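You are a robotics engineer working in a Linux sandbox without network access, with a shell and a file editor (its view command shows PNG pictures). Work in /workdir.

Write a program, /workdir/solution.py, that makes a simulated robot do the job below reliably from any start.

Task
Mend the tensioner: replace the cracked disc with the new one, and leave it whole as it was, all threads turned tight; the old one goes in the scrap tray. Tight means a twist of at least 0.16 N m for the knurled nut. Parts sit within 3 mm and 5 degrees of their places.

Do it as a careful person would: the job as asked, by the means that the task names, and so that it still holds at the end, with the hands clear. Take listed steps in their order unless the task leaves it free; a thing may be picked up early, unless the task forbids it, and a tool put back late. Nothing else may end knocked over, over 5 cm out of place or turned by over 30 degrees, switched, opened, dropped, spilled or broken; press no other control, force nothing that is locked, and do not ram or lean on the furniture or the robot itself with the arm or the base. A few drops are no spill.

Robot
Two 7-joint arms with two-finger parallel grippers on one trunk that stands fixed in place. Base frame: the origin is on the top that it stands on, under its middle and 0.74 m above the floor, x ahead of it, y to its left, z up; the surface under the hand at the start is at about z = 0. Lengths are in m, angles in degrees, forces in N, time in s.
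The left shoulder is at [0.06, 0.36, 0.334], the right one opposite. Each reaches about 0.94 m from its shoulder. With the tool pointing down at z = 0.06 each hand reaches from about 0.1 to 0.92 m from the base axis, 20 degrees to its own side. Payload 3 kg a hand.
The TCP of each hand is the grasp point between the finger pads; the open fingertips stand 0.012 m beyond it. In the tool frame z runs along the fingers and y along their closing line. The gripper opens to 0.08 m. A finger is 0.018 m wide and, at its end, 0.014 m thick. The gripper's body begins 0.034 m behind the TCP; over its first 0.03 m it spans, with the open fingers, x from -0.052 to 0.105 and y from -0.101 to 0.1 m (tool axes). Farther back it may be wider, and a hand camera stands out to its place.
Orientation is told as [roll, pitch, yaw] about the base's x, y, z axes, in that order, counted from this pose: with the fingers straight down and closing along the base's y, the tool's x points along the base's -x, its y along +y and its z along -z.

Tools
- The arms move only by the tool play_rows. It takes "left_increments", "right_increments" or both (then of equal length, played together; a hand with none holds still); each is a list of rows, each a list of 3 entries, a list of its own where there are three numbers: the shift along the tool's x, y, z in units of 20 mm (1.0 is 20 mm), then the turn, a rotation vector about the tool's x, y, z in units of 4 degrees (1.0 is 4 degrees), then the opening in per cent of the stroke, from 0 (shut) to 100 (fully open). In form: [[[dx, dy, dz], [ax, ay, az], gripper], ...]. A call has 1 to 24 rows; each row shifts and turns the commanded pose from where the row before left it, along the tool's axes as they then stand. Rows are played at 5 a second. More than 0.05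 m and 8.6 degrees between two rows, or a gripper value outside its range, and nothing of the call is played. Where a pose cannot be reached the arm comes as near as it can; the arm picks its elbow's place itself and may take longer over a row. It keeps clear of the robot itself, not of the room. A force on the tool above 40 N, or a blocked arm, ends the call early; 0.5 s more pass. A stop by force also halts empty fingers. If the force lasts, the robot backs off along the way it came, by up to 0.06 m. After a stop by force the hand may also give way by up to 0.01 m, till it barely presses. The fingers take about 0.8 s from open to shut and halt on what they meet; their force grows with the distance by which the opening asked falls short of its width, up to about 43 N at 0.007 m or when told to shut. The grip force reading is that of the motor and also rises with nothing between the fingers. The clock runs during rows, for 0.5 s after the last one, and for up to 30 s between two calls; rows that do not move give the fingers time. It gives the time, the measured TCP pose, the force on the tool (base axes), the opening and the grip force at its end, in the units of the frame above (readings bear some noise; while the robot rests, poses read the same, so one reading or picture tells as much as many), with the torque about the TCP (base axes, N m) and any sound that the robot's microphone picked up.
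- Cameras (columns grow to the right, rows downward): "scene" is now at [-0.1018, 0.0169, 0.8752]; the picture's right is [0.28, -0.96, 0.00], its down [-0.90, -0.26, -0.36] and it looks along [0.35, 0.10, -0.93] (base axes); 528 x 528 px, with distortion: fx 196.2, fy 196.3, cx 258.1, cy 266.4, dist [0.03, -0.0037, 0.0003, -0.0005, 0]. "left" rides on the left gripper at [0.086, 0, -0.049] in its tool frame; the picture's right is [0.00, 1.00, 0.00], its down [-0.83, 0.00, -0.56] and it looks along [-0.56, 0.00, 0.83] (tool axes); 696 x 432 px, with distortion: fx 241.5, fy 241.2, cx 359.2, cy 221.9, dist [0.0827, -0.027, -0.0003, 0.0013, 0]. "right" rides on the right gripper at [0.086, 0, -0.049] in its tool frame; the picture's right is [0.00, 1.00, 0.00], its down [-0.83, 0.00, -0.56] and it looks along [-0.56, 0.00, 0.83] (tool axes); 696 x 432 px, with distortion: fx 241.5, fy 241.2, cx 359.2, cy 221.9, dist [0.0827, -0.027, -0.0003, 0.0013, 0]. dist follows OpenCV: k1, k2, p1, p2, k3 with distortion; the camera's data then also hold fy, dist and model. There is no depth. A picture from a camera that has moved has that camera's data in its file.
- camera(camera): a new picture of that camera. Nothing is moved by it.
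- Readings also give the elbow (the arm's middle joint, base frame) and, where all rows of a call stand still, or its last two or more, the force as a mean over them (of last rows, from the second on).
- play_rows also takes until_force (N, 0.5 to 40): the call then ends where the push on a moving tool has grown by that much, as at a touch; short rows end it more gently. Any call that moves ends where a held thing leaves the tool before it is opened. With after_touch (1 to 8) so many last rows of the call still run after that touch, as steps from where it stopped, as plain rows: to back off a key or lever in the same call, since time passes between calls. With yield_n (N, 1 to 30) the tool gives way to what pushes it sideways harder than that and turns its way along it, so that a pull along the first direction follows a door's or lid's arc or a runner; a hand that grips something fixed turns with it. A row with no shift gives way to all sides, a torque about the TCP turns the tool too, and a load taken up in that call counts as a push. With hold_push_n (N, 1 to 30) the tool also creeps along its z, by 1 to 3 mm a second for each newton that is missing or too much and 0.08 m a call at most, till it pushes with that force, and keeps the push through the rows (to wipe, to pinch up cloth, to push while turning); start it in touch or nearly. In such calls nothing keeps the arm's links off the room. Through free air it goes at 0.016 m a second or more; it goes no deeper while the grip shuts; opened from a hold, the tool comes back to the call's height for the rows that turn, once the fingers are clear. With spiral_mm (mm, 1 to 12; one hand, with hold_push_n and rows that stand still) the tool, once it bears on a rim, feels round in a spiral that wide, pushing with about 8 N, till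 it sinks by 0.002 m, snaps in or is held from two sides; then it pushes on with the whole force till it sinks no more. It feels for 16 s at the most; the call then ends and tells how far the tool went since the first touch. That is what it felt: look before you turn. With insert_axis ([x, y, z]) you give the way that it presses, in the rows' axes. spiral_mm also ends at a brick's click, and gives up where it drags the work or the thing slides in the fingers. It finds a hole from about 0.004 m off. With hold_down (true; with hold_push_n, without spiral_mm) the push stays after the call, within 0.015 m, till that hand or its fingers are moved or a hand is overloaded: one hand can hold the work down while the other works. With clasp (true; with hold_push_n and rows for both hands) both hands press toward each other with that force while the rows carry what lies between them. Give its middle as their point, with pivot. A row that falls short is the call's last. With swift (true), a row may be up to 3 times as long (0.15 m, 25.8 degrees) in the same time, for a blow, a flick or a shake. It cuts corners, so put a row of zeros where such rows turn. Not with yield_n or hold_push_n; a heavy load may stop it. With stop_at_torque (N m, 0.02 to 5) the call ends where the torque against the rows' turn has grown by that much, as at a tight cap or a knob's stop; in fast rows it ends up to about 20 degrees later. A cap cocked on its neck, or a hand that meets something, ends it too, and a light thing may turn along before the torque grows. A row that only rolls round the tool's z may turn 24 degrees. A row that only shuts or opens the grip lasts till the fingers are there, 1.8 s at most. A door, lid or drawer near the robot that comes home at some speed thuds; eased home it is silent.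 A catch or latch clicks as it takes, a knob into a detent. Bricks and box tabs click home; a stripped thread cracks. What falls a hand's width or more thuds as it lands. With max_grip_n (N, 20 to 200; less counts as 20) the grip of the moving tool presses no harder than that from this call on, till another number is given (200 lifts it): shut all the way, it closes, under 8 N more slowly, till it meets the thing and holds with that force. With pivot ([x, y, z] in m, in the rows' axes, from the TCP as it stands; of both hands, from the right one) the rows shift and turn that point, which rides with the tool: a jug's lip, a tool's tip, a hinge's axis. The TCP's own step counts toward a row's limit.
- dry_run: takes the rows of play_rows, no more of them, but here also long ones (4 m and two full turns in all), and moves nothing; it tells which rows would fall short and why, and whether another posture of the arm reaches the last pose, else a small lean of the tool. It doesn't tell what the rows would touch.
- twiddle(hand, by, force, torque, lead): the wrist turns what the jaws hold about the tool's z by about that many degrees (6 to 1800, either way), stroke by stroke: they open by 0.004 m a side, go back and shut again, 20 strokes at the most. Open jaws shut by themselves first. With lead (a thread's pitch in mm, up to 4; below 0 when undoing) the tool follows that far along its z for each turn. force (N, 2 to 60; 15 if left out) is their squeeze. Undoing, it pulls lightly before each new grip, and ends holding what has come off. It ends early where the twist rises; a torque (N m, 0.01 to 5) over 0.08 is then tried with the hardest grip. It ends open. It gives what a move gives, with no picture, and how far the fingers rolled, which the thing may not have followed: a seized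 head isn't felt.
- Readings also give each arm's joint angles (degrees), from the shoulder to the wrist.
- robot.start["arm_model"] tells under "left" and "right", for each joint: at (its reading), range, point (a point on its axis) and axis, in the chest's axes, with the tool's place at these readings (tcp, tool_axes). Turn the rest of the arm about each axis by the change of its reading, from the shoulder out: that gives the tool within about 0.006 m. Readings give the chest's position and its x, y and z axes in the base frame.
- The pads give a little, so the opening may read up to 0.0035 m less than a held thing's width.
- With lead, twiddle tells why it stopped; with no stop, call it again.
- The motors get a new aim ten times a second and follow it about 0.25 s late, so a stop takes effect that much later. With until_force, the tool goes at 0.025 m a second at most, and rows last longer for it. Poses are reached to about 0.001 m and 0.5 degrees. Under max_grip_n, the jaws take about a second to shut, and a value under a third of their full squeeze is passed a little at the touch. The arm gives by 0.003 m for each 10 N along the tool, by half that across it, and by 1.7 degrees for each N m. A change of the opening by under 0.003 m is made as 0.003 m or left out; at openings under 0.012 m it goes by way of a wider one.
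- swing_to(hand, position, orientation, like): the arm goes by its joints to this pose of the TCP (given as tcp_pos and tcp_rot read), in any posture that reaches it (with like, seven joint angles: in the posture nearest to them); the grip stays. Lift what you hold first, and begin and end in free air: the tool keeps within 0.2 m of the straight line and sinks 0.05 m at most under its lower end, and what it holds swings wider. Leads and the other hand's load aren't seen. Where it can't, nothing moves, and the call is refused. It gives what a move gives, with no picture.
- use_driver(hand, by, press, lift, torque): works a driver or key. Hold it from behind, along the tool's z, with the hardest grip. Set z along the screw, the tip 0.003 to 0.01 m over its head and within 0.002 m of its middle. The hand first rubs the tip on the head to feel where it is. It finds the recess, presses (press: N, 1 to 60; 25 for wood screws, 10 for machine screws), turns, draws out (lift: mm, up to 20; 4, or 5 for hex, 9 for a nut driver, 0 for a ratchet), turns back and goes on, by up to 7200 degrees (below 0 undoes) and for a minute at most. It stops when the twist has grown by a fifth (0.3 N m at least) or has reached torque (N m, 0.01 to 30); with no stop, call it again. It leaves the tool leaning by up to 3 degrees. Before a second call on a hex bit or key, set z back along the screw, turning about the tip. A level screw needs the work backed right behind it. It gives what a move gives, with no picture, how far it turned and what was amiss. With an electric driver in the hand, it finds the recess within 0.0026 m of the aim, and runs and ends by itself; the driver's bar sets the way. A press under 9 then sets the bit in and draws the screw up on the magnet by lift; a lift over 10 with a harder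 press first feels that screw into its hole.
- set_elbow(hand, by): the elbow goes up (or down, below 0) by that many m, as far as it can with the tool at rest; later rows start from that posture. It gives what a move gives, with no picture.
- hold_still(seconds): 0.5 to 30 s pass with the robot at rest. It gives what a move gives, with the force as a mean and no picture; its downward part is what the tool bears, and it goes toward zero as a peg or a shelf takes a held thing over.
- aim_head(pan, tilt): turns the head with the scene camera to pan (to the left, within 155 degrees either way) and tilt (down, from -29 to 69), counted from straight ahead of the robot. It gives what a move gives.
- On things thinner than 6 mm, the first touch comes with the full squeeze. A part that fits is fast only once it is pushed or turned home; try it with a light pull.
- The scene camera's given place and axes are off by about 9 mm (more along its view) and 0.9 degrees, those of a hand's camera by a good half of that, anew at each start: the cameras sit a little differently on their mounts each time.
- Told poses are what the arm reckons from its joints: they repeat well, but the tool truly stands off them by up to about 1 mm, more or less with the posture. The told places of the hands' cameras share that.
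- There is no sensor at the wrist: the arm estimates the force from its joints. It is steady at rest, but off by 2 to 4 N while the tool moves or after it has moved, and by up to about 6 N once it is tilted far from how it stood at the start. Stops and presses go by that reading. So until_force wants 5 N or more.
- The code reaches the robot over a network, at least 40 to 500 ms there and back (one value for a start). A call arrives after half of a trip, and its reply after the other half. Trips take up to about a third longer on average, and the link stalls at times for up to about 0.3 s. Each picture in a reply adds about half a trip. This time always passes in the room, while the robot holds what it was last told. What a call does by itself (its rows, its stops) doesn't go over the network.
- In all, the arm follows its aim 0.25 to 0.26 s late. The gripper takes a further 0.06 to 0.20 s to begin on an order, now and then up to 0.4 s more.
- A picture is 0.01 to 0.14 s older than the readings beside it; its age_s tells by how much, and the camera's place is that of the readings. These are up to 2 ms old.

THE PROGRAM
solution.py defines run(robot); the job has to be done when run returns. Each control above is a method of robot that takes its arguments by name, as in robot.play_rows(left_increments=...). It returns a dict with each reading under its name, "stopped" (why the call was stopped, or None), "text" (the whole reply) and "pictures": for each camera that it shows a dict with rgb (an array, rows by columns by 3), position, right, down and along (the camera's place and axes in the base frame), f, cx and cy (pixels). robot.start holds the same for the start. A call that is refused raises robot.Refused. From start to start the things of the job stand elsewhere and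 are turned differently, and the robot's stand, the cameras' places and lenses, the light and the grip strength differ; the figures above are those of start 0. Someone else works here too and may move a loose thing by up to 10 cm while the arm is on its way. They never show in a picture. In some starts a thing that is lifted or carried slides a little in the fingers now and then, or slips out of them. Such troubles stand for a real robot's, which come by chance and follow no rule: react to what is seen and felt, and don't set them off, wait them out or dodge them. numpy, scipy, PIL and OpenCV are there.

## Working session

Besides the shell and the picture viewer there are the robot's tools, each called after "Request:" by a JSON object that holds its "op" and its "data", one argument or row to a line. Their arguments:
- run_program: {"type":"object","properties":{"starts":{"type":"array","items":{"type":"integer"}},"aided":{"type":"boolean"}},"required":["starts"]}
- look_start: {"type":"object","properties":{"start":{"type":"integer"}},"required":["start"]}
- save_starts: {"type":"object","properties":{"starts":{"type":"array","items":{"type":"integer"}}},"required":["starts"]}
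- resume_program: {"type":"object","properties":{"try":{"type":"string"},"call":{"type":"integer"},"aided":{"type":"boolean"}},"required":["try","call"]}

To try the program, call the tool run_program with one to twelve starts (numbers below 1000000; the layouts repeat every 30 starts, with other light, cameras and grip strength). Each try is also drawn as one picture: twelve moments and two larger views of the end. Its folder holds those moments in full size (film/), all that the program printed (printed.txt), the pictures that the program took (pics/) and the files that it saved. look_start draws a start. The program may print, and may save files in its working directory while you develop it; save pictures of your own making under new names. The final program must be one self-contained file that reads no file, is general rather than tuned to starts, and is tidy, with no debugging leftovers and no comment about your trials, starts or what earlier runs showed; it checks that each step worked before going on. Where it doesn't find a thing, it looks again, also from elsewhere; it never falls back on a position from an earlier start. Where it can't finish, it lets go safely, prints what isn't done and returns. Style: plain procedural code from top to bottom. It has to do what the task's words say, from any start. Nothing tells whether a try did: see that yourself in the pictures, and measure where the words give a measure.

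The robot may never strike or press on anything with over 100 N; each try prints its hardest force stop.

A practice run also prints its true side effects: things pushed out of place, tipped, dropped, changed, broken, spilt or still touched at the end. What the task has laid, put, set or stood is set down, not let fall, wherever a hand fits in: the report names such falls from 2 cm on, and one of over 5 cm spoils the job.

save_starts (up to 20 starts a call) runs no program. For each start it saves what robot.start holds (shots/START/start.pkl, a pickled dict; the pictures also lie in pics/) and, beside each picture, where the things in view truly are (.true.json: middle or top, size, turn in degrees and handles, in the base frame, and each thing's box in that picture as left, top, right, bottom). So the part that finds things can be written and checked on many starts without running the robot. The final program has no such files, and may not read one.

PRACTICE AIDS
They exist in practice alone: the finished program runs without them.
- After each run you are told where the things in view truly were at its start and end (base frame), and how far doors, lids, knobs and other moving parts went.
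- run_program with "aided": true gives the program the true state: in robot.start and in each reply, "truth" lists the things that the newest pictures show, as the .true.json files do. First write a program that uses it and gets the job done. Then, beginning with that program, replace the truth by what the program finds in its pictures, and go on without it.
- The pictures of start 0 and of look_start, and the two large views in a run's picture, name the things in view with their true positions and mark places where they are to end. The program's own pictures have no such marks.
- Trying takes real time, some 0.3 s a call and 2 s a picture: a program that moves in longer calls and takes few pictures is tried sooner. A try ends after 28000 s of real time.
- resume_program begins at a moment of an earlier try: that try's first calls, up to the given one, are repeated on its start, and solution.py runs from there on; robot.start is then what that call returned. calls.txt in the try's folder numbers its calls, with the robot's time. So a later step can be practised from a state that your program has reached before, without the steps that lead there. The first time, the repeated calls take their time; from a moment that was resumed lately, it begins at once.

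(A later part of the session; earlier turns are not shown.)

View /workdir/tmp/sc0.png

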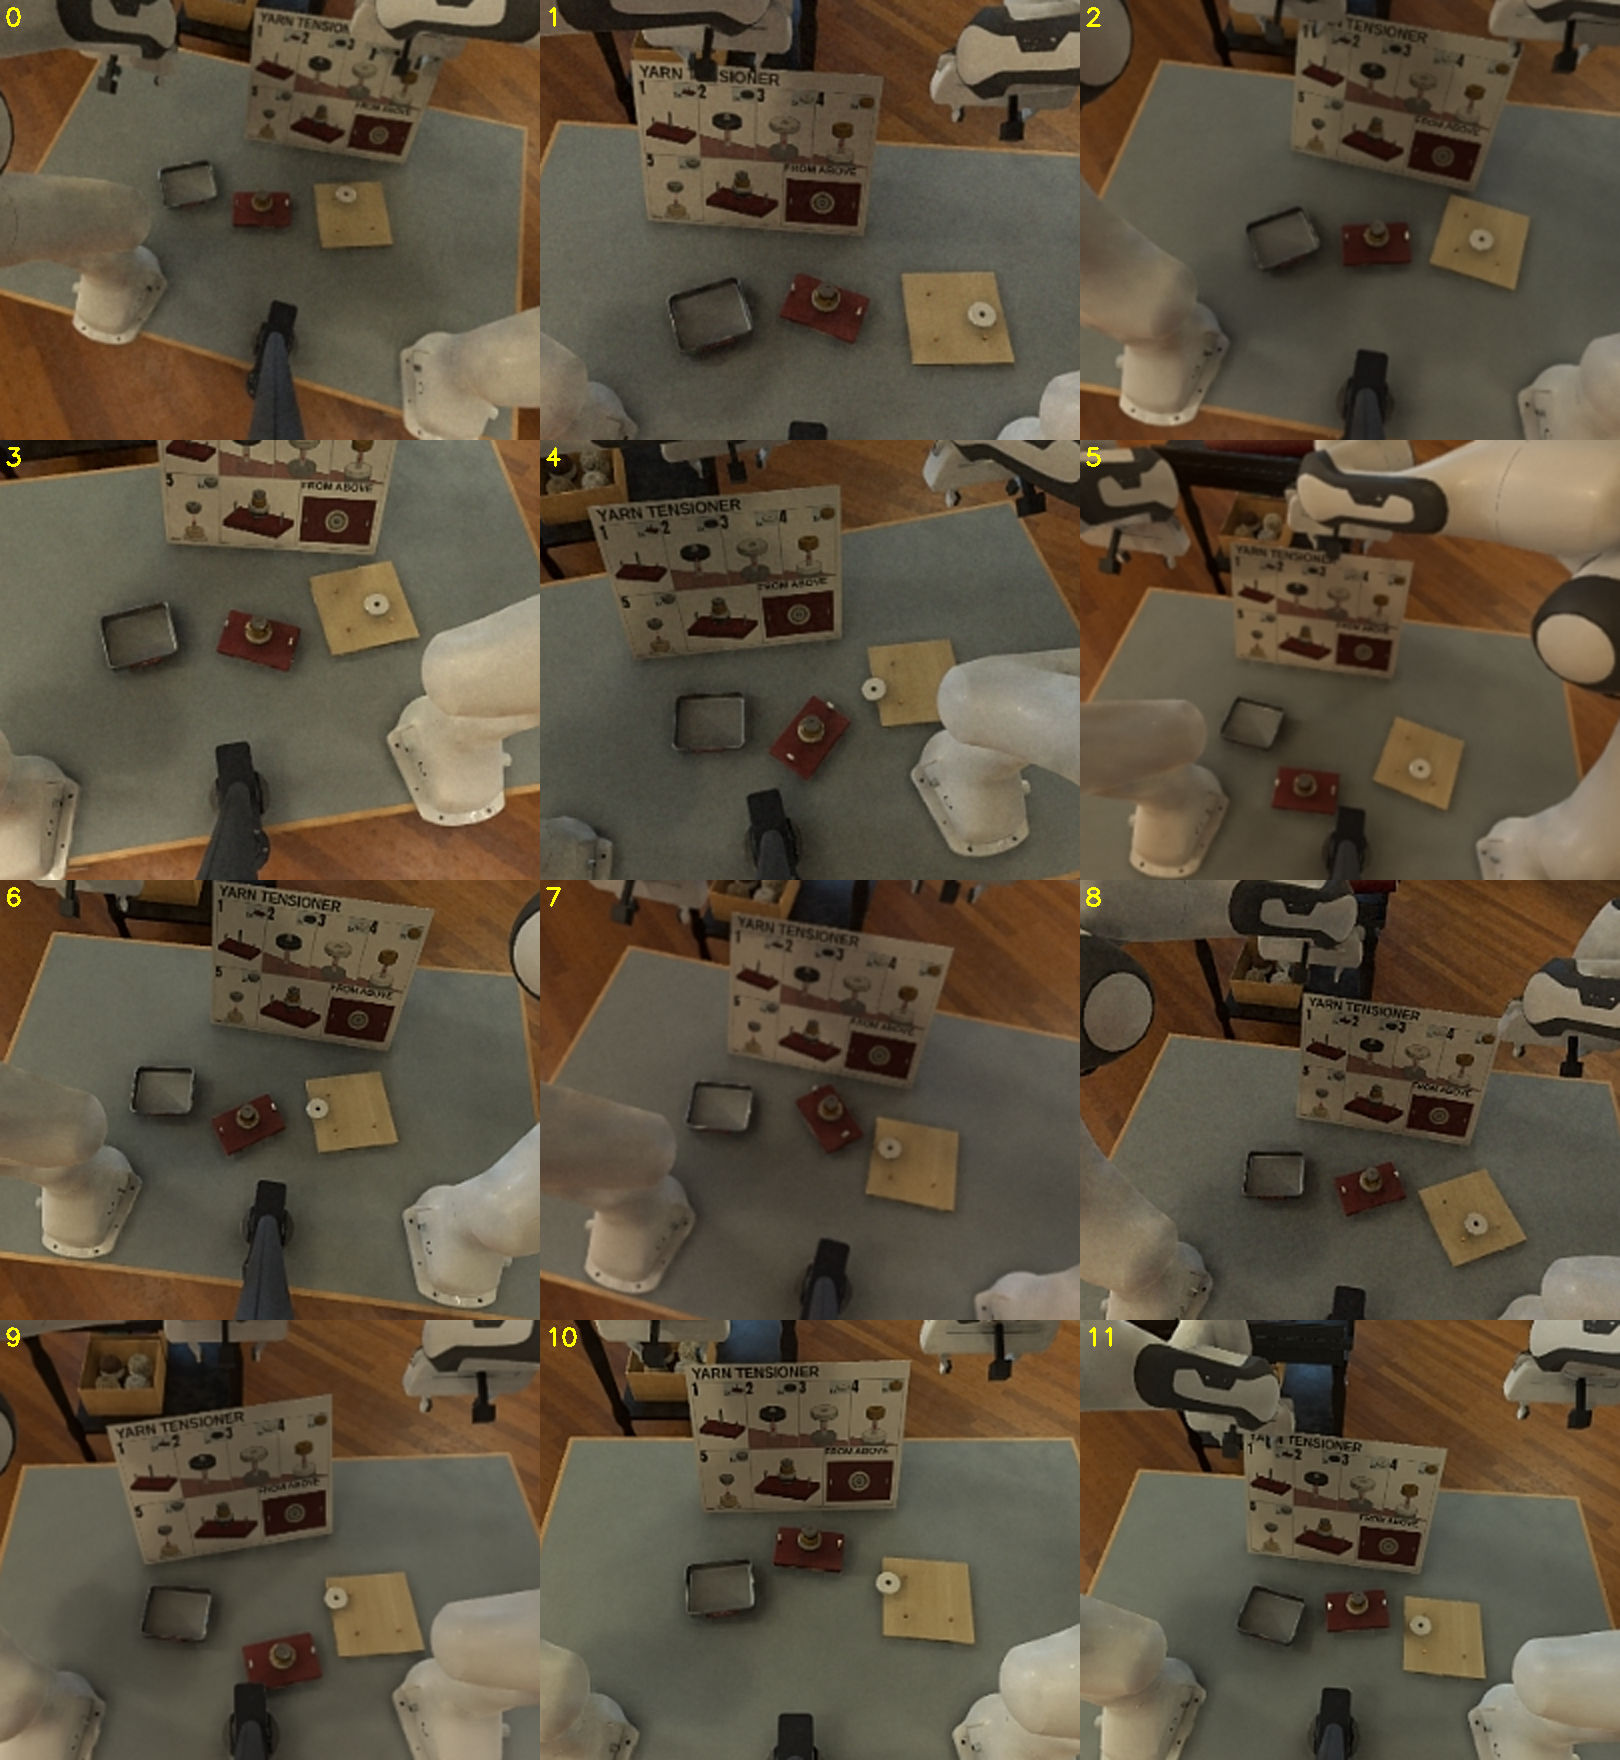

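```bash
cd /workdir; cat > lib0.py <<'EOF'
import math, pickle
import numpy as np, cv2
from scipy.spatial.transform import Rotation as Rot

DOWN = np.diag([-1.0, 1.0, -1.0])
S = {}

def rmat(rpy):
    return Rot.from_euler('xyz', rpy, degrees=True).as_matrix() @ DOWN

def note(r):
    S['r'] = r
    return r

def pose(hand):
    r = S['r']
    return np.array(r[hand + '_tcp_pos'], float), rmat(r[hand + '_tcp_rot'])

def rows_to(p0, R0, p1, R1, grip, step=0.04, turn=8.0):
    rv = Rot.from_matrix(R0.T @ R1).as_rotvec()
    n = max(1, math.ceil(np.linalg.norm(p1 - p0) / step), math.ceil(np.degrees(np.linalg.norm(rv)) / turn))
    rows = []
    R = R0
    dR = Rot.from_rotvec(rv / n).as_matrix()
    for i in range(n):
        rows.append([list(map(float, R.T @ (p1 - p0) / n / 0.02)), list(map(float, np.degrees(rv / n) / 4)), float(grip)])
        R = R @ dR
    return rows

def move(robot, hand, p, rpy, grip, step=0.04, turn=8.0, **kw):
    p0, R0 = pose(hand)
    rows = rows_to(p0, R0, np.array(p, float), rmat(rpy), grip, step, turn)
    for i in range(0, len(rows), 24):
        r = note(robot.play_rows(**{hand + '_increments': rows[i:i + 24]}, **kw))
        if r['stopped']:
            break
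    print('move', hand, np.round(p, 4), rpy, '->', r[hand + '_tcp_pos'], r[hand + '_tcp_rot'], 'F', r[hand + '_force'], 'w', r[hand+'_width'], r['stopped'], 't', r['clock'])
    return r

def truth(r):
    t = r['truth']
    if isinstance(t, dict):
        t = t['things']
    return {x['name']: x for x in t}

def snap(robot, cam, name):
    r = note(robot.camera(camera=cam))
    pickle.dump(r, open(name + '.pkl', 'wb'))
    return r
EOF
cat lib0.py > solution.py; cat >> solution.py <<'EOF'

def run(robot):
    r = note(robot.start)
    print(r['truth'])
    T = truth(r)
    b = np.array(T['tensioner base']['centre']); d = np.array(T['disc']['centre'])
    p, R = pose('right')
    r = move(robot, 'right', [p[0], p[1], 0.34], [0, 0, 0], 100)
    print(r['text'], list(r.keys()), list(r['pictures']))
    move(robot, 'right', [0.33, p[1], 0.34], [0, 0, 0], 100)
    move(robot, 'right', [0.33, 0.0, 0.30], [0, 0, 0], 100)
    snap(robot, 'right', 'a0')
    move(robot, 'right', [0.38, 0.0, 0.2], [0, 0, 0], 100)
    move(robot, 'right', [0.42, 0.0, 0.2], [0, -30, 0], 100)
    snap(robot, 'right', 'a1')
    move(robot, 'right', [b[0], b[1], 0.18], [0, 0, 0], 100)
    snap(robot, 'right', 'a2')
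    move(robot, 'right', [b[0], b[1], 0.12], [0, 0, 0], 100)
    snap(robot, 'right', 'a3')
    move(robot, 'right', [b[0]-0.02, b[1], 0.11], [0, -25, 0], 100)
    snap(robot, 'right', 'a4')
    move(robot, 'right', [b[0], b[1], 0.18], [0, 0, 0], 100)
    move(robot, 'right', [d[0], d[1], 0.18], [0, 0, 0], 100)
    move(robot, 'right', [d[0], d[1], 0.11], [0, 0, 0], 100)
    snap(robot, 'right', 'a5')
    move(robot, 'right', [d[0], d[1], 0.05], [0, 0, 0], 100)
    r = snap(robot, 'right', 'a6')
    print(r['text'], r['truth'])
    snap(robot, 'scene', 'a7')
EOF
```

```text
(no output)
```

Request:
{"op": "run_program", "data": {
  "starts": [0],
  "aided": true
}}

```text
start 0: the program crashed; ended at 4 s after 4 calls; force stops 0; side effects: none; picture: runs/004_start0/film.png
truly, at the start (base frame, m): tensioner base middle [0.3, 0.111, 0.043], turned -74.0 degrees; seat plate middle [0.3, 0.111, 0.039], turned -74.0 degrees; disc middle [0.394, -0.078, 0.014], turned -79.0 degrees; brass weight middle [0.3, 0.111, 0.064], turned -74.0 degrees; knurled nut middle [0.3, 0.111, 0.081], turned -74.0 degrees; cracked disc middle [0.3, 0.111, 0.05], turned -74.0 degrees; scrap tin top [0.312, 0.303, 0.004], turned -61.0 degrees; tensioner leaflet middle [0.605, 0.013, 0.133], turned -84.0 degrees; scrap tray middle [0.312, 0.303, 0.013], turned -61.0 degrees; tensioner parts board middle [0.353, -0.104, 0.008], turned -71.0 degrees
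truly, at the end (base frame, m): tensioner base middle [0.3, 0.111, 0.043], turned -74.0 degrees; seat plate middle [0.3, 0.111, 0.039], turned -74.0 degrees; disc middle [0.394, -0.078, 0.014], turned -79.0 degrees; brass weight middle [0.3, 0.111, 0.064], turned -74.0 degrees; knurled nut middle [0.3, 0.111, 0.081], turned -74.0 degrees; cracked disc middle [0.3, 0.111, 0.05], turned -74.0 degrees; scrap tin top [0.312, 0.303, 0.004], turned -61.0 degrees; scrap tray middle [0.312, 0.303, 0.013], turned -61.0 degrees; tensioner parts board middle [0.353, -0.104, 0.008], turned -71.0 degrees; tensioner leaflet middle [0.605, 0.013, 0.133], turned -84.0 degrees
entre': [0.312, 0.303, 0.013], 'size': [0.13, 0.11, 0.025], 'yaw': -61.0, 'tilt': 0, 'foot_top_z': [0.0, 0.025]}, {'name': 'tensioner parts board', 'centre': [0.353, -0.104, 0.008], 'size': [0.17, 0.17, 0.016], 'yaw': -71.0, 'tilt': 0, 'foot_top_z': [0.0, 0.016]}]
move right [ 0.5538 -0.0801  0.34  ] [0, 0, 0] -> [0.5534, -0.08, 0.3408] [0.0, 0.0, 0.0] F [-2.2, -0.4, -0.7] w 0.08 None t 1.0
clock: 1.0
left_tcp_pos: [0.412, 0.4119, 0.244]
left_tcp_rot: [0.0, 0.0, -0.1]
left_force: [0.0, -0.6, 0.0]
left_torque: [0.03, -0.02, 0.0]
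left_width: 0.08
left_grasp_force: 0.1
left_joint angles: [-11.3, -26.8, 3.1, 159.9, 1.9, 46.9, -9.9]
left_elbow: [-0.007, 0.342, 0.653]
right_tcp_pos: [0.5534, -0.08, 0.3408]
right_tcp_rot: [0.0, 0.0, 0.0]
right_force: [-2.2, -0.4, -0.7]
right_torque: [-0.14, -0.21, 0.12]
right_width: 0.08
right_grasp_force: 0.1
right_joint angles: [25.1, 3.0, 4.5, 113.6, -0.2, 63.5, 29.7]
right_elbow: [0.1461, -0.312, 0.6449]
right joints allow a turn about the tool's z of: [90.0, -230.0]
chest position: [0.0001, -0.0001, 0.3341]
chest axes: [[1.0, 0.0, 0.0], [0.0, 1.0, 0.0], [0.0, 0.0, 1.0]]
head pan, tilt: [16.2, 68.8] ['stopped', 'text', 'clock', 'left_tcp_pos', 'left_tcp_rot', 'left_force', 'left_torque', 'left_width', 'left_grasp_force', 'left_joint angles', 'left_elbow', 'right_tcp_pos', 'right_tcp_rot', 'right_force', 'right_torque', 'right_width', 'right_grasp_force', 'right_joint angles', 'right_elbow', "right joints allow a turn about the tool's z of", 'chest position', 'chest axes', 'head pan, tilt', 'truth', 'pictures'] []
move right [ 0.33   -0.0801  0.34  ] [0, 0, 0] -> [0.3301, -0.0799, 0.3391] [0.0, -0.2, -0.1] F [0.4, -1.8, -0.1] w 0.08 None t 2.8
move right [0.33 0.   0.3 ] [0, 0, 0] -> [0.33, -0.0002, 0.3006] [-0.1, 0.1, 0.0] F [0.1, -1.7, -0.4] w 0.08 None t 4.2
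Traceback (most recent call last):
  File "solution.py", line 62, in run
    move(robot, 'right', [0.38, 0.0, 0.2], [0, 0, 0], 100)
    ~~~~^^^^^^^^^^^^^^^^^^^^^^^^^^^^^^^^^^^^^^^^^^^^^^^^^^
  File "solution.py", line 31, in move
    p0, R0 = pose(hand)
             ~~~~^^^^^^
  File "solution.py", line 17, in pose
    return np.array(r[hand + '_tcp_pos'], float), rmat(r[hand + '_tcp_rot'])
                    ~^^^^^^^^^^^^^^^^^^^
KeyError: 'right_tcp_pos'
```

```bash
cd /workdir; sed -i "s/r = note(robot.camera(camera=cam))/r = robot.camera(camera=cam)/" lib0.py solution.py; ls runs/004_start0 runs/004_start0/*; cat runs/004_start0/calls.txt
```

```text
runs/004_start0/a0.pkl
runs/004_start0/calls.txt
runs/004_start0/film.png
runs/004_start0/printed.txt
runs/004_start0/solution.py

runs/004_start0:
a0.pkl
calls.txt
film
film.png
pics
printed.txt
solution.py

runs/004_start0/film:
00_0s.png
01_0s.png
02_0s.png
03_0s.png
04_0s.png
05_0s.png
06_4s.png
07_4s.png
08_4s.png
09_4s.png
10_4s.png
11_4s.png

runs/004_start0/pics:
000_left.json
000_left.png
000_right.json
000_right.png
000_scene.json
000_scene.png
004_right.json
004_right.png
1 1.0 s play_rows
2 2.8 s play_rows
3 4.2 s play_rows
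4 4.3 s camera
```

Request:
{"op": "run_program", "data": {
  "starts": [0],
  "aided": true
}}

```text
start 0: the program ran to its end; ended at 18 s after 20 calls; force stops 0; side effects: none; picture: runs/005_start0/film.png
truly, at the start (base frame, m): tensioner base middle [0.3, 0.111, 0.043], turned -74.0 degrees; seat plate middle [0.3, 0.111, 0.039], turned -74.0 degrees; disc middle [0.394, -0.078, 0.014], turned -79.0 degrees; brass weight middle [0.3, 0.111, 0.064], turned -74.0 degrees; knurled nut middle [0.3, 0.111, 0.081], turned -74.0 degrees; cracked disc middle [0.3, 0.111, 0.05], turned -74.0 degrees; scrap tin top [0.312, 0.303, 0.004], turned -61.0 degrees; tensioner leaflet middle [0.605, 0.013, 0.133], turned -84.0 degrees; scrap tray middle [0.312, 0.303, 0.013], turned -61.0 degrees; tensioner parts board middle [0.353, -0.104, 0.008], turned -71.0 degrees
truly, at the end (base frame, m): tensioner base middle [0.3, 0.111, 0.043], turned -74.0 degrees; seat plate middle [0.3, 0.111, 0.039], turned -74.0 degrees; disc middle [0.394, -0.078, 0.014], turned -79.0 degrees; brass weight middle [0.3, 0.111, 0.064], turned -74.0 degrees; knurled nut middle [0.3, 0.111, 0.081], turned -74.0 degrees; cracked disc middle [0.3, 0.111, 0.05], turned -74.0 degrees; scrap tin top [0.312, 0.303, 0.004], turned -61.0 degrees; tensioner parts board middle [0.353, -0.104, 0.008], turned -71.0 degrees; tensioner leaflet middle [0.605, 0.013, 0.133], turned -84.0 degrees; scrap tray middle [0.312, 0.303, 0.013], turned -61.0 degrees
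.   0.2 ] [0, 0, 0] -> [0.3804, 0.0002, 0.1997] [0.2, 0.2, 0.0] F [-2.0, -1.1, 0.5] w 0.08 None t 5.5
move right [0.42 0.   0.2 ] [0, -30, 0] -> [0.4202, 0.0002, 0.1998] [-0.1, -30.0, -0.3] F [-1.9, -0.5, -1.8] w 0.08 None t 7.0
move right [0.3   0.111 0.18 ] [0, 0, 0] -> [0.2992, 0.1103, 0.1804] [0.2, -0.1, 0.2] F [-1.9, -1.1, 2.1] w 0.08 None t 8.9
move right [0.3   0.111 0.12 ] [0, 0, 0] -> [0.2994, 0.1109, 0.1203] [0.0, 0.1, 0.2] F [-1.1, -0.3, -0.3] w 0.08 None t 10.2
move right [0.28  0.111 0.11 ] [0, -25, 0] -> [0.2806, 0.1113, 0.11] [0.2, -25.1, -0.3] F [-0.2, -2.4, -0.2] w 0.08 None t 11.9
move right [0.3   0.111 0.18 ] [0, 0, 0] -> [0.2995, 0.1107, 0.1799] [-0.3, 0.1, 0.4] F [-1.9, -0.4, 0.7] w 0.08 None t 13.5
move right [ 0.394 -0.078  0.18 ] [0, 0, 0] -> [0.3929, -0.079, 0.1798] [0.0, -0.1, -0.1] F [-1.5, -0.8, 0.8] w 0.08 None t 15.3
move right [ 0.394 -0.078  0.11 ] [0, 0, 0] -> [0.3946, -0.0771, 0.1103] [0.3, 0.0, -0.1] F [-1.6, -0.4, 0.9] w 0.08 None t 16.3
move right [ 0.394 -0.078  0.05 ] [0, 0, 0] -> [0.3931, -0.078, 0.0492] [-0.2, 0.1, -0.2] F [-0.2, -0.6, 1.0] w 0.08 None t 17.6
taken [{'name': 'tensioner base', 'centre': [0.3, 0.111, 0.043], 'size': [0.14, 0.09, 0.087], 'yaw': -74.0, 'tilt': 0, 'foot_top_z': [0.0, 0.087]}, {'name': 'seat plate', 'centre': [0.3, 0.111, 0.039], 'size': [0.046, 0.046, 0.011], 'yaw': -74.0, 'tilt': 0, 'foot_top_z': [0.034, 0.045]}, {'name': 'disc', 'centre': [0.394, -0.078, 0.014], 'size': [0.046, 0.046, 0.011], 'yaw': -79.0, 'tilt': 0, 'foot_top_z': [0.008, 0.019]}, {'name': 'brass weight', 'centre': [0.3, 0.111, 0.064], 'size': [0.034, 0.034, 0.016], 'yaw': -74.0, 'tilt': 0, 'foot_top_z': [0.056, 0.072]}, {'name': 'knurled nut', 'centre': [0.3, 0.111, 0.081], 'size': [0.028, 0.028, 0.016], 'yaw': -74.0, 'tilt': 0, 'foot_top_z':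 [0.073, 0.089]}, {'name': 'cracked disc', 'centre': [0.3, 0.111, 0.05], 'size': [0.046, 0.046, 0.011], 'yaw': -74.0, 'tilt': 0, 'foot_top_z': [0.045, 0.056]}, {'name': 'scrap tin', 'top': [0.312, 0.303, 0.004], 'size': [0.124, 0.104], 'yaw': -61.0}, {'name': 'tensioner parts board', 'centre': [0.353, -0.104, 0.008], 'size': [0.17, 0.17, 0.016], 'yaw': -71.0, 'tilt': 0, 'foot_top_z': [0.0, 0.016]}, {'name': 'tensioner leaflet', 'centre': [0.605, 0.013, 0.133], 'size': [0.42, 0.193, 0.265], 'yaw': -84.0, 'tilt': 0, 'foot_top_z': [0.0, 0.265]}, {'name': 'scrap tray', 'centre': [0.312, 0.303, 0.013], 'size': [0.13, 0.11, 0.025], 'yaw': -61.0, 'tilt': 0, 'foot_top_z': [0.0, 0.025]}]
```

```bash
cd /workdir; python3 -c "
import pickle,cv2,numpy as np
L=[]
for i in range(7):
    d=pickle.load(open(f'runs/005_start0/a{i}.pkl','rb'))
    L.append(d['pictures']['right']['rgb'])
print(d.keys())
cv2.imwrite('tmp/a.png',cv2.resize(np.rot90(L[1],2),None,fx=2,fy=2,interpolation=cv2.INTER_CUBIC)[...,::-1])
M=np.vstack([np.hstack([L[0],L[2]]),np.hstack([L[3],L[4]]),np.hstack([L[5],L[6]])])
cv2.imwrite('tmp/b.png',M[...,::-1])
"
```

```text
dict_keys(['stopped', 'text', 'taken', 'truth', 'pictures'])
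```

View /workdir/tmp/a.png

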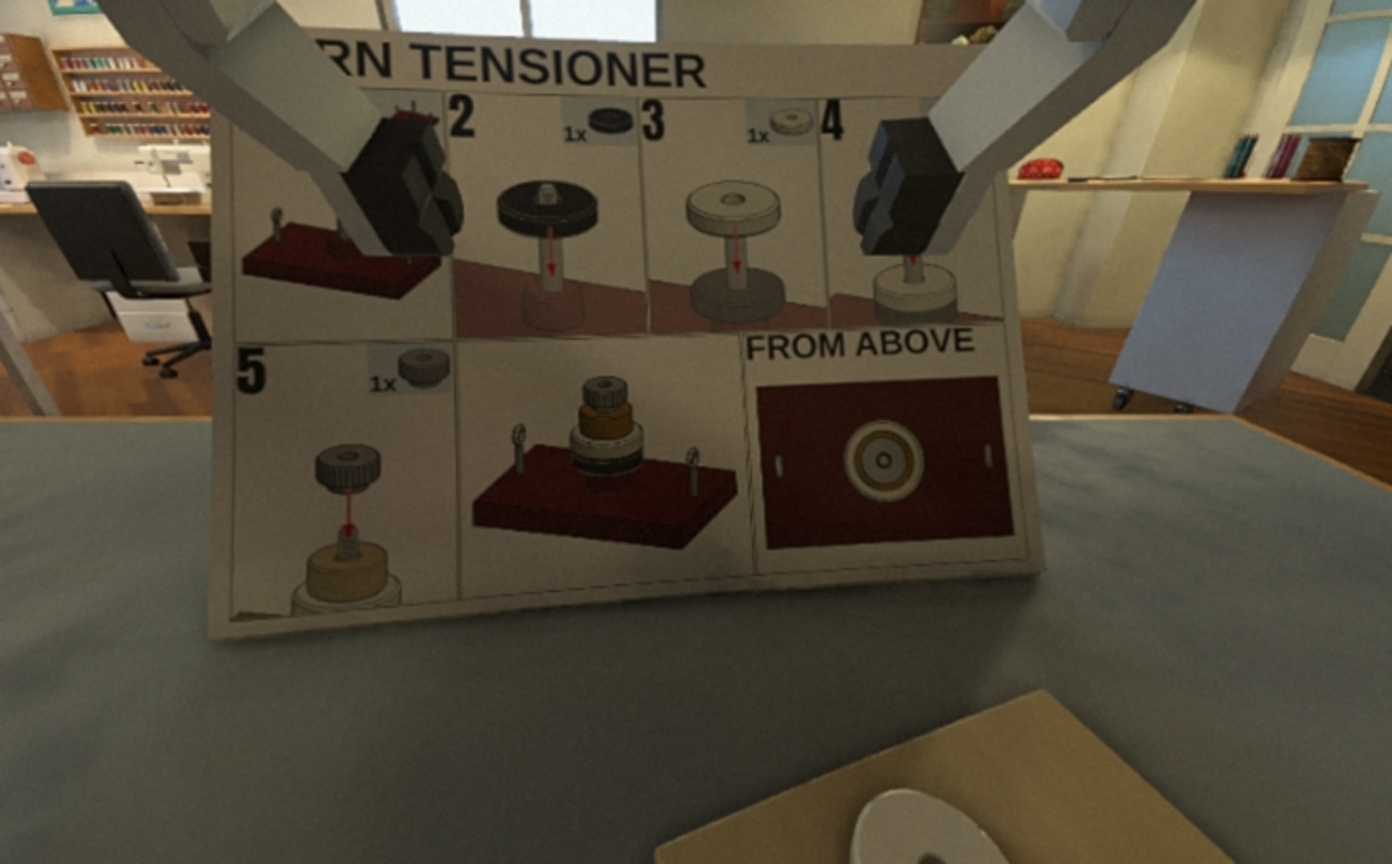

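View /workdir/tmp/b.png

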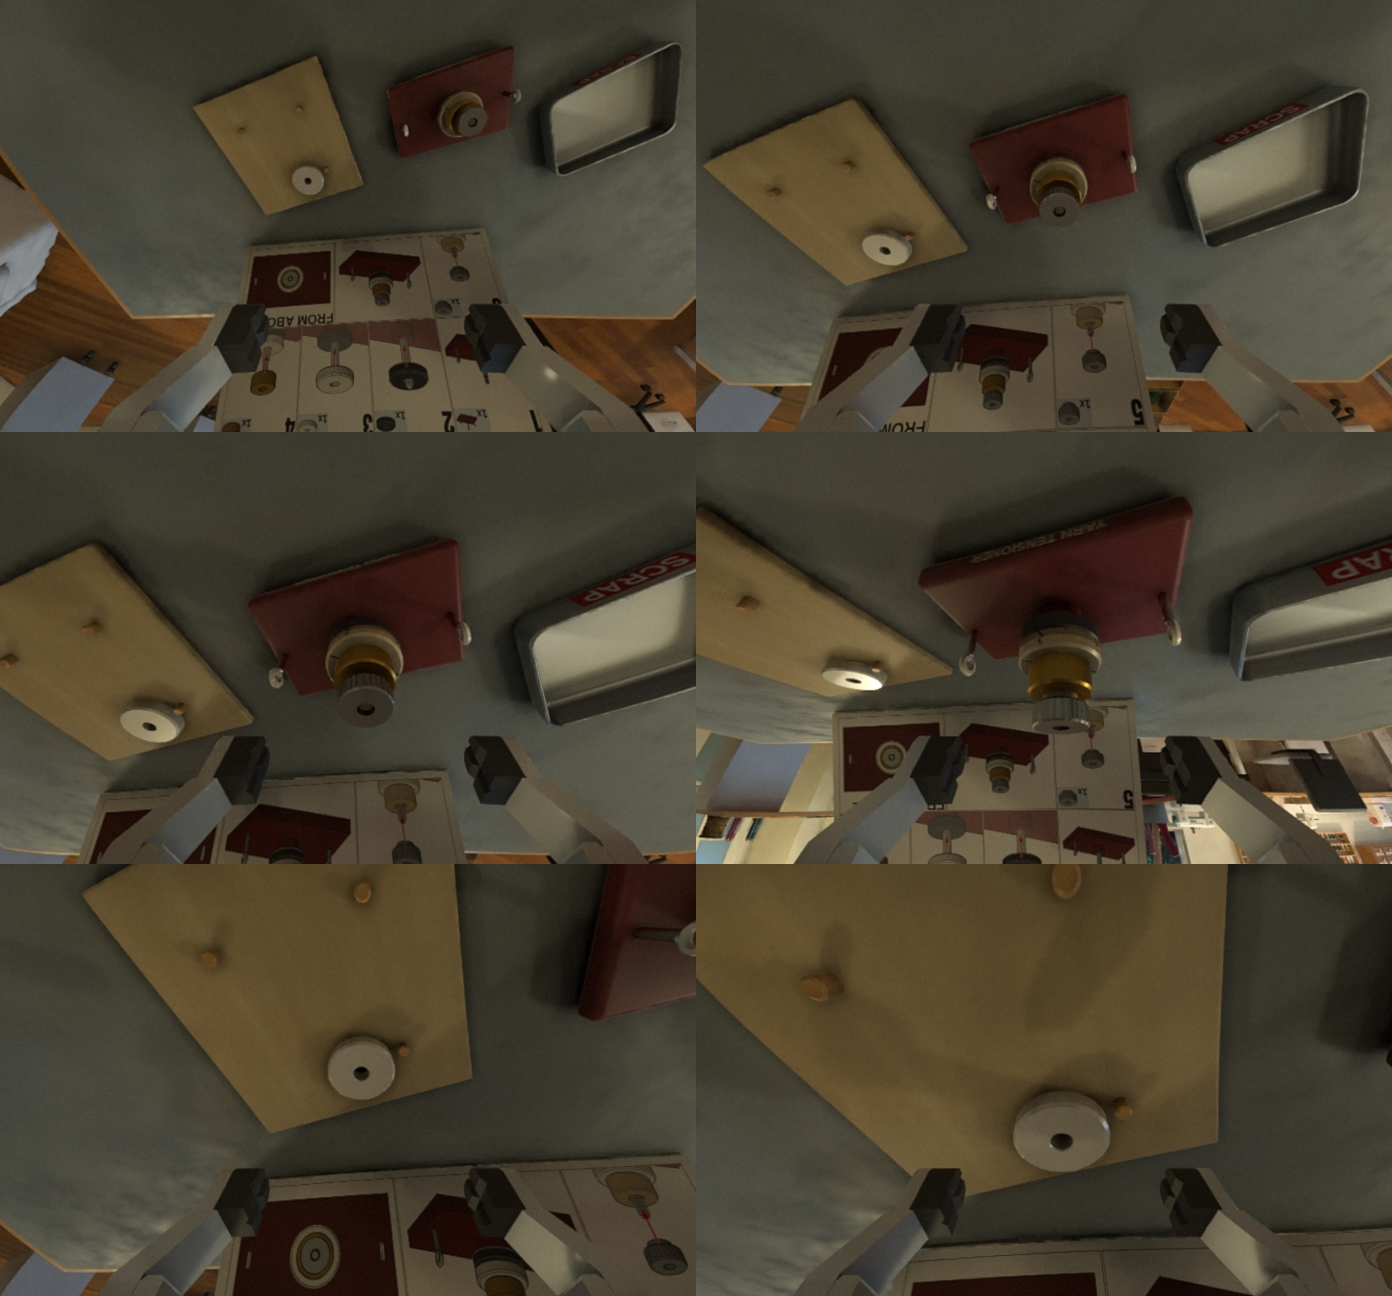

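```bash
cd /workdir; cat > zoom.py <<'EOF'
import pickle,cv2,numpy as np
def load(p,cam='right'):
    if p.endswith('.png'): return cv2.imread(p)[...,::-1]
    d=pickle.load(open(p,'rb'))
    return d['pictures'][cam]['rgb']
def crop(im,cx,cy,w,h,k,gain=1.5,rot=True):
    c=im[max(0,cy-h//2):cy+h//2,max(0,cx-w//2):cx+w//2]
    o=np.zeros((h,w,3),np.uint8); o[:c.shape[0],:c.shape[1]]=c
    c=cv2.resize(o,None,fx=k,fy=k,interpolation=cv2.INTER_CUBIC)
    c=np.clip(c*gain,0,255).astype(np.uint8)
    return np.ascontiguousarray(np.rot90(c,2)) if rot else c
def grid(L,n,name):
    L=list(L)
    while len(L)%n: L.append(L[0]*0)
    cv2.imwrite(name,np.vstack([np.hstack(L[i:i+n]) for i in range(0,len(L),n)])[...,::-1])
EOF
python3 -c "
from zoom import *
p='runs/005_start0/'
grid([crop(load(p+'a4.pkl'),365,235,140,140,5,2),crop(load(p+'a3.pkl'),365,240,140,140,5,2),crop(load(p+'a6.pkl'),380,265,140,140,5),crop(load(p+'a4.pkl'),490,340,140,140,5,2.5)],2,'tmp/a.png')
"
```

```text
(no output)
```

View /workdir/tmp/a.png

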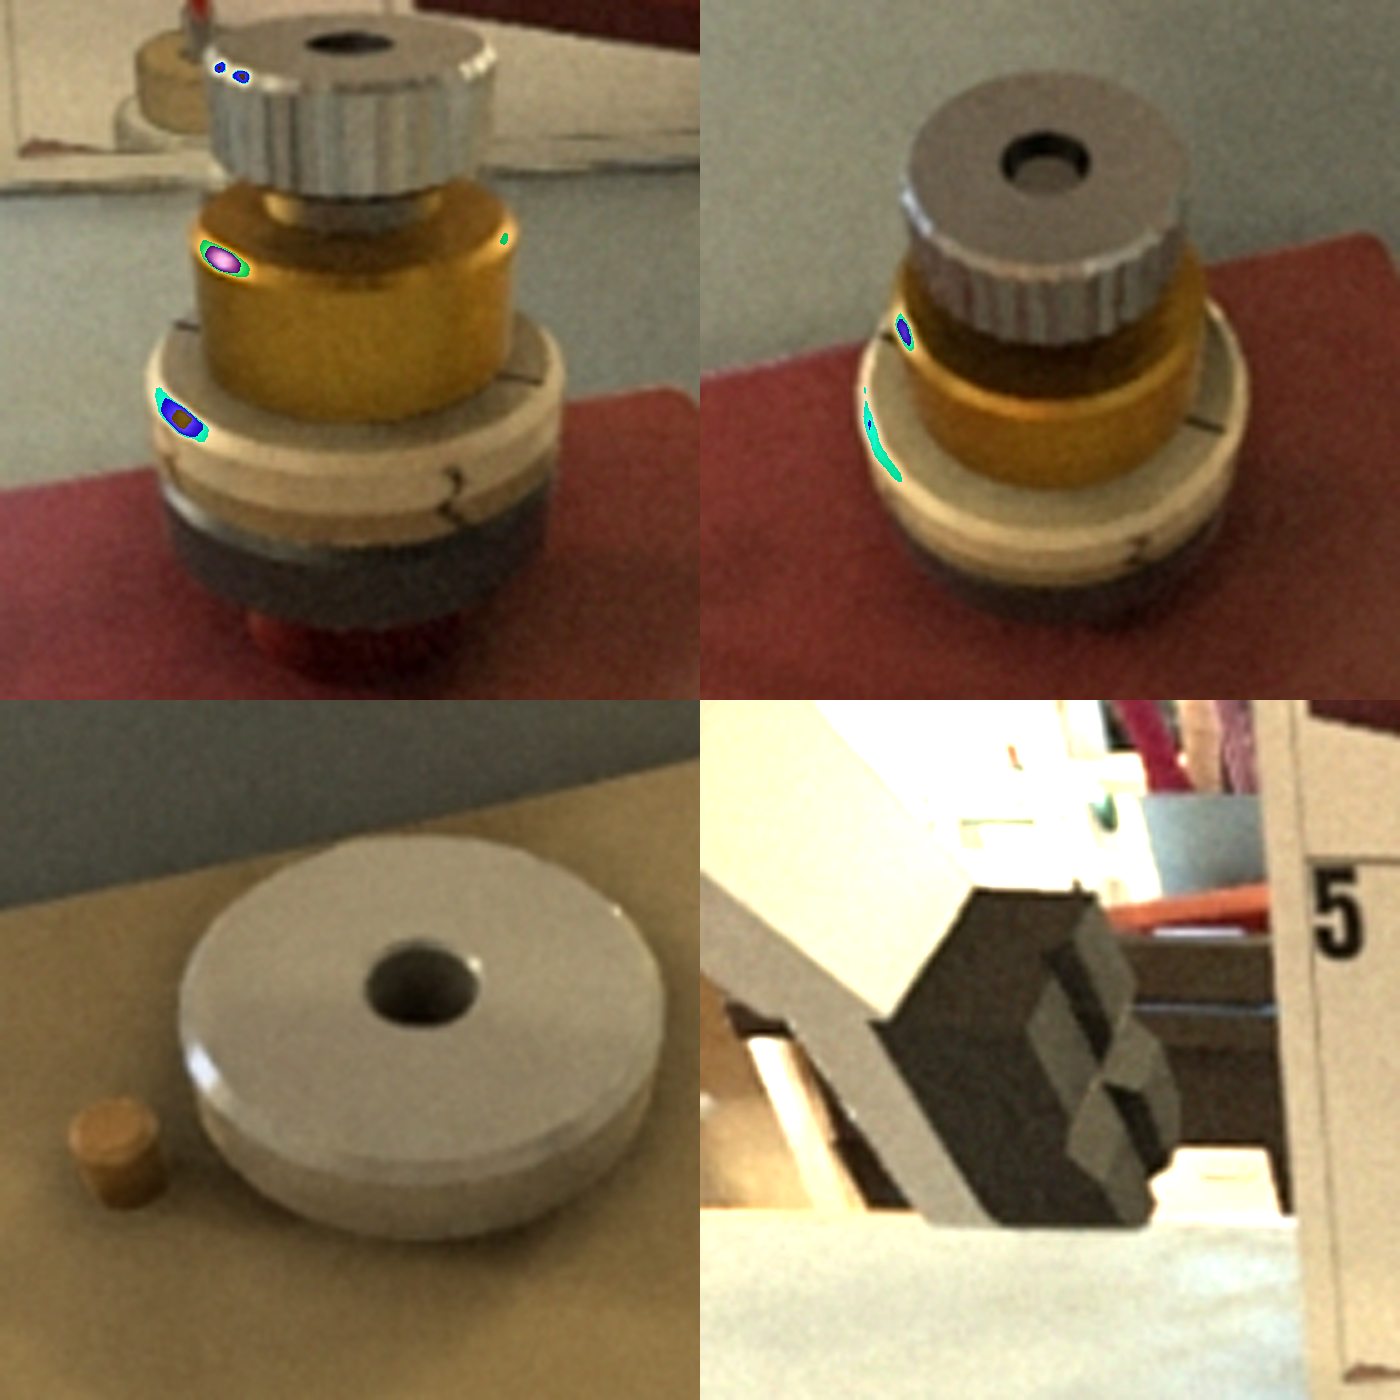

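```bash
cd /workdir; sed -i 's/np.clip(c\*gain/np.clip(c*float(gain)/' zoom.py; cat >> lib0.py <<'EOF'

def brief(r, hand='right'):
    skip = ('left_', 'chest', 'head', 'right_elbow', 'right joints')
    print('   | ' + ' | '.join(l for l in r['text'].split('\n') if not l.startswith(skip)))
    if 'truth' in r:
        T = truth(r)
        print('   T', {k: (v.get('centre'), v.get('yaw'), v.get('tilt')) for k, v in T.items() if k in ('tensioner base', 'knurled nut', 'brass weight', 'cracked disc', 'disc')})
    return r

def grip(robot, hand, g, **kw):
    return note(robot.play_rows(**{hand + '_increments': [[[0, 0, 0], [0, 0, 0], float(g)]]}, **kw))
EOF
cat lib0.py > solution.py; cat >> solution.py <<'EOF'

def run(robot):
    r = note(robot.start)
    T = truth(r)
    b = np.array(T['tensioner base']['centre']); d = np.array(T['disc']['centre'])
    p, R = pose('right')
    r = move(robot, 'right', [p[0], p[1], 0.34], [0, 0, 0], 100)
    move(robot, 'right', [0.33, p[1], 0.34], [0, 0, 0], 100)
    move(robot, 'right', [b[0], b[1], 0.14], [0, 0, 0], 55)
    move(robot, 'right', [b[0], b[1], 0.087], [0, 0, 0], 55, step=0.01)
    move(robot, 'right', [b[0], b[1], 0.087], [0, 0, 0], 55, step=0.01)
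    snap(robot, 'right', 'a0')
    brief(grip(robot, 'right', 0, max_grip_n=20))
    brief(snap(robot, 'right', 'a1'))
    for i in range(3):
        r = note(robot.twiddle(hand='right', by=-720, force=30, lead=-1.25))
        brief(r)
        brief(snap(robot, 'right', 'b%d' % i))
        if r['right_grasp_force'] > 5: break
EOF
```

```text
(no output)
```

Request:
{"op": "run_program", "data": {
  "starts": [0],
  "aided": true
}}

```text
start 0: the program ran to its end; ended at 199 s after 14 calls; force stops 0; side effects: none; picture: runs/006_start0/film.png
truly, at the start (base frame, m): tensioner base middle [0.3, 0.111, 0.043], turned -74.0 degrees; seat plate middle [0.3, 0.111, 0.039], turned -74.0 degrees; disc middle [0.394, -0.078, 0.014], turned -79.0 degrees; brass weight middle [0.3, 0.111, 0.064], turned -74.0 degrees; knurled nut middle [0.3, 0.111, 0.081], turned -74.0 degrees; cracked disc middle [0.3, 0.111, 0.05], turned -74.0 degrees; scrap tin top [0.312, 0.303, 0.004], turned -61.0 degrees; tensioner leaflet middle [0.605, 0.013, 0.133], turned -84.0 degrees; scrap tray middle [0.312, 0.303, 0.013], turned -61.0 degrees; tensioner parts board middle [0.353, -0.104, 0.008], turned -71.0 degrees
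truly, at the end (base frame, m): tensioner base middle [0.3, 0.111, 0.043], turned -74.0 degrees; seat plate middle [0.3, 0.111, 0.039], turned -74.0 degrees; brass weight middle [0.3, 0.111, 0.064], turned -74.0 degrees; knurled nut middle [0.3, 0.111, 0.088], turned -75.0 degrees; cracked disc middle [0.3, 0.111, 0.05], turned -74.0 degrees; scrap tin top [0.312, 0.303, 0.004], turned -61.0 degrees; scrap tray middle [0.312, 0.303, 0.013], turned -61.0 degrees; tensioner parts board middle [0.353, -0.104, 0.008], turned -71.0 degrees; tensioner leaflet middle [0.605, 0.013, 0.133], turned -84.0 degrees
 179.4] | right_force: [-1.2, -2.2, 1.8] | right_mean force: [-1.17, -2.02, 1.78] | right_torque: [0.12, -0.27, 0.01] | right_width: 0.0419 | right_grasp_force: 0.1 | right_joint angles: [13.2, 31.5, 46.8, 129.3, -40.9, 34.5, -88.5] | fingers rolled: -720.0 | strokes: 6
   T {'tensioner base': ([0.3, 0.111, 0.043], -74.0, 0), 'disc': ([0.394, -0.078, 0.014], -79.0, 0), 'brass weight': ([0.3, 0.111, 0.064], -74.0, 0), 'knurled nut': ([0.3, 0.111, 0.083], -76.0, 0), 'cracked disc': ([0.3, 0.111, 0.05], -74.0, 0)}
   | taken
   T {'tensioner base': ([0.3, 0.111, 0.043], -74.0, 0), 'disc': ([0.394, -0.078, 0.014], -79.0, 0), 'brass weight': ([0.3, 0.111, 0.064], -74.0, 0), 'knurled nut': ([0.3, 0.111, 0.083], -76.0, 0), 'cracked disc': ([0.3, 0.111, 0.05], -74.0, 0)}
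   | clock: 134.9 | right_tcp_pos: [0.3008, 0.1108, 0.0918] | right_tcp_rot: [-0.9, -0.6, 179.8] | right_force: [0.3, -2.0, 0.6] | right_mean force: [0.54, -2.16, 0.64] | right_torque: [0.25, -0.08, -0.03] | right_width: 0.0419 | right_grasp_force: 0.1 | right_joint angles: [14.5, 30.3, 45.5, 129.7, -38.2, 33.7, -90.9] | fingers rolled: -720.0 | strokes: 6
   T {'tensioner base': ([0.3, 0.111, 0.043], -74.0, 0), 'disc': ([0.394, -0.078, 0.014], -79.0, 0), 'brass weight': ([0.3, 0.111, 0.064], -74.0, 0), 'knurled nut': ([0.3, 0.111, 0.086], -75.0, 0), 'cracked disc': ([0.3, 0.111, 0.05], -74.0, 0)}
   | taken
   T {'tensioner base': ([0.3, 0.111, 0.043], -74.0, 0), 'disc': ([0.394, -0.078, 0.014], -79.0, 0), 'brass weight': ([0.3, 0.111, 0.064], -74.0, 0), 'knurled nut': ([0.3, 0.111, 0.086], -75.0, 0), 'cracked disc': ([0.3, 0.111, 0.05], -74.0, 0)}
   | clock: 198.7 | right_tcp_pos: [0.2997, 0.1108, 0.0944] | right_tcp_rot: [-0.6, -0.9, 179.9] | right_force: [-1.4, -0.6, 1.2] | right_mean force: [-1.47, -0.73, 1.13] | right_torque: [0.07, -0.19, -0.07] | right_width: 0.0419 | right_grasp_force: 0.0 | right_joint angles: [14.6, 29.8, 45.6, 129.7, -37.0, 34.2, -91.8] | fingers rolled: -720.0 | strokes: 6
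   T {'tensioner base': ([0.3, 0.111, 0.043], -74.0, 0), 'disc': ([0.394, -0.078, 0.014], -79.0, 0), 'brass weight': ([0.3, 0.111, 0.064], -74.0, 0), 'knurled nut': ([0.3, 0.111, 0.088], -75.0, 0), 'cracked disc': ([0.3, 0.111, 0.05], -74.0, 0)}
   | taken
   T {'tensioner base': ([0.3, 0.111, 0.043], -74.0, 0), 'disc': ([0.394, -0.078, 0.014], -79.0, 0), 'brass weight': ([0.3, 0.111, 0.064], -74.0, 0), 'knurled nut': ([0.3, 0.111, 0.088], -75.0, 0), 'cracked disc': ([0.3, 0.111, 0.05], -74.0, 0)}
```

```bash
cd /workdir; cat runs/006_start0/printed.txt | head -14; python3 -c "
from zoom import *
p='runs/006_start0/'
grid([load(p+n+'.pkl') for n in ['a0','a1','b0','b2']],2,'tmp/a.png')
"
```

```text
move right [ 0.5538 -0.0801  0.34  ] [0, 0, 0] -> [0.5534, -0.08, 0.3408] [0.0, 0.0, 0.0] F [-2.2, -0.4, -0.7] w 0.08 None t 1.0
move right [ 0.33   -0.0801  0.34  ] [0, 0, 0] -> [0.3299, -0.0804, 0.3395] [0.0, -0.1, 0.0] F [0.7, -1.8, -0.1] w 0.08 None t 3.0
move right [0.3   0.111 0.14 ] [0, 0, 0] -> [0.3001, 0.1107, 0.1396] [-0.3, 0.1, -0.1] F [-1.9, -1.4, 0.3] w 0.0439 None t 5.0
move right [0.3   0.111 0.087] [0, 0, 0] -> [0.3001, 0.1115, 0.0869] [0.0, 0.0, 0.0] F [-1.9, -0.4, -0.4] w 0.0439 None t 6.8
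move right [0.3   0.111 0.087] [0, 0, 0] -> [0.3001, 0.1115, 0.0873] [0.0, 0.0, 0.0] F [-1.6, -0.3, -0.5] w 0.0439 None t 7.7
   | clock: 9.9 | right_tcp_pos: [0.3002, 0.1108, 0.087] | right_tcp_rot: [0.4, 0.1, 0.0] | right_force: [-1.8, -2.1, 0.4] | right_mean force: [-2.07, -1.83, 0.05] | right_torque: [0.1, -0.2, 0.0] | right_width: 0.0269 | right_grasp_force: 17.0 | right_joint angles: [40.6, 23.0, 20.8, 131.2, -16.6, 27.9, 74.5]
   T {'tensioner base': ([0.3, 0.111, 0.043], -74.0, 0), 'disc': ([0.394, -0.078, 0.014], -79.0, 0), 'brass weight': ([0.3, 0.111, 0.064], -74.0, 0), 'knurled nut': ([0.3, 0.111, 0.081], -74.0, 0), 'cracked disc': ([0.3, 0.111, 0.05], -74.0, 0)}
   | taken
   T {'tensioner base': ([0.3, 0.111, 0.043], -74.0, 0), 'disc': ([0.394, -0.078, 0.014], -79.0, 0), 'brass weight': ([0.3, 0.111, 0.064], -74.0, 0), 'knurled nut': ([0.3, 0.111, 0.081], -74.0, 0), 'cracked disc': ([0.3, 0.111, 0.05], -74.0, 0)}
   | clock: 70.8 | right_tcp_pos: [0.3, 0.111, 0.0898] | right_tcp_rot: [-0.7, -0.3, 179.4] | right_force: [-1.2, -2.2, 1.8] | right_mean force: [-1.17, -2.02, 1.78] | right_torque: [0.12, -0.27, 0.01] | right_width: 0.0419 | right_grasp_force: 0.1 | right_joint angles: [13.2, 31.5, 46.8, 129.3, -40.9, 34.5, -88.5] | fingers rolled: -720.0 | strokes: 6
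   T {'tensioner base': ([0.3, 0.111, 0.043], -74.0, 0), 'disc': ([0.394, -0.078, 0.014], -79.0, 0), 'brass weight': ([0.3, 0.111, 0.064], -74.0, 0), 'knurled nut': ([0.3, 0.111, 0.083], -76.0, 0), 'cracked disc': ([0.3, 0.111, 0.05], -74.0, 0)}
   | taken
   T {'tensioner base': ([0.3, 0.111, 0.043], -74.0, 0), 'disc': ([0.394, -0.078, 0.014], -79.0, 0), 'brass weight': ([0.3, 0.111, 0.064], -74.0, 0), 'knurled nut': ([0.3, 0.111, 0.083], -76.0, 0), 'cracked disc': ([0.3, 0.111, 0.05], -74.0, 0)}
   | clock: 134.9 | right_tcp_pos: [0.3008, 0.1108, 0.0918] | right_tcp_rot: [-0.9, -0.6, 179.8] | right_force: [0.3, -2.0, 0.6] | right_mean force: [0.54, -2.16, 0.64] | right_torque: [0.25, -0.08, -0.03] | right_width: 0.0419 | right_grasp_force: 0.1 | right_joint angles: [14.5, 30.3, 45.5, 129.7, -38.2, 33.7, -90.9] | fingers rolled: -720.0 | strokes: 6
```

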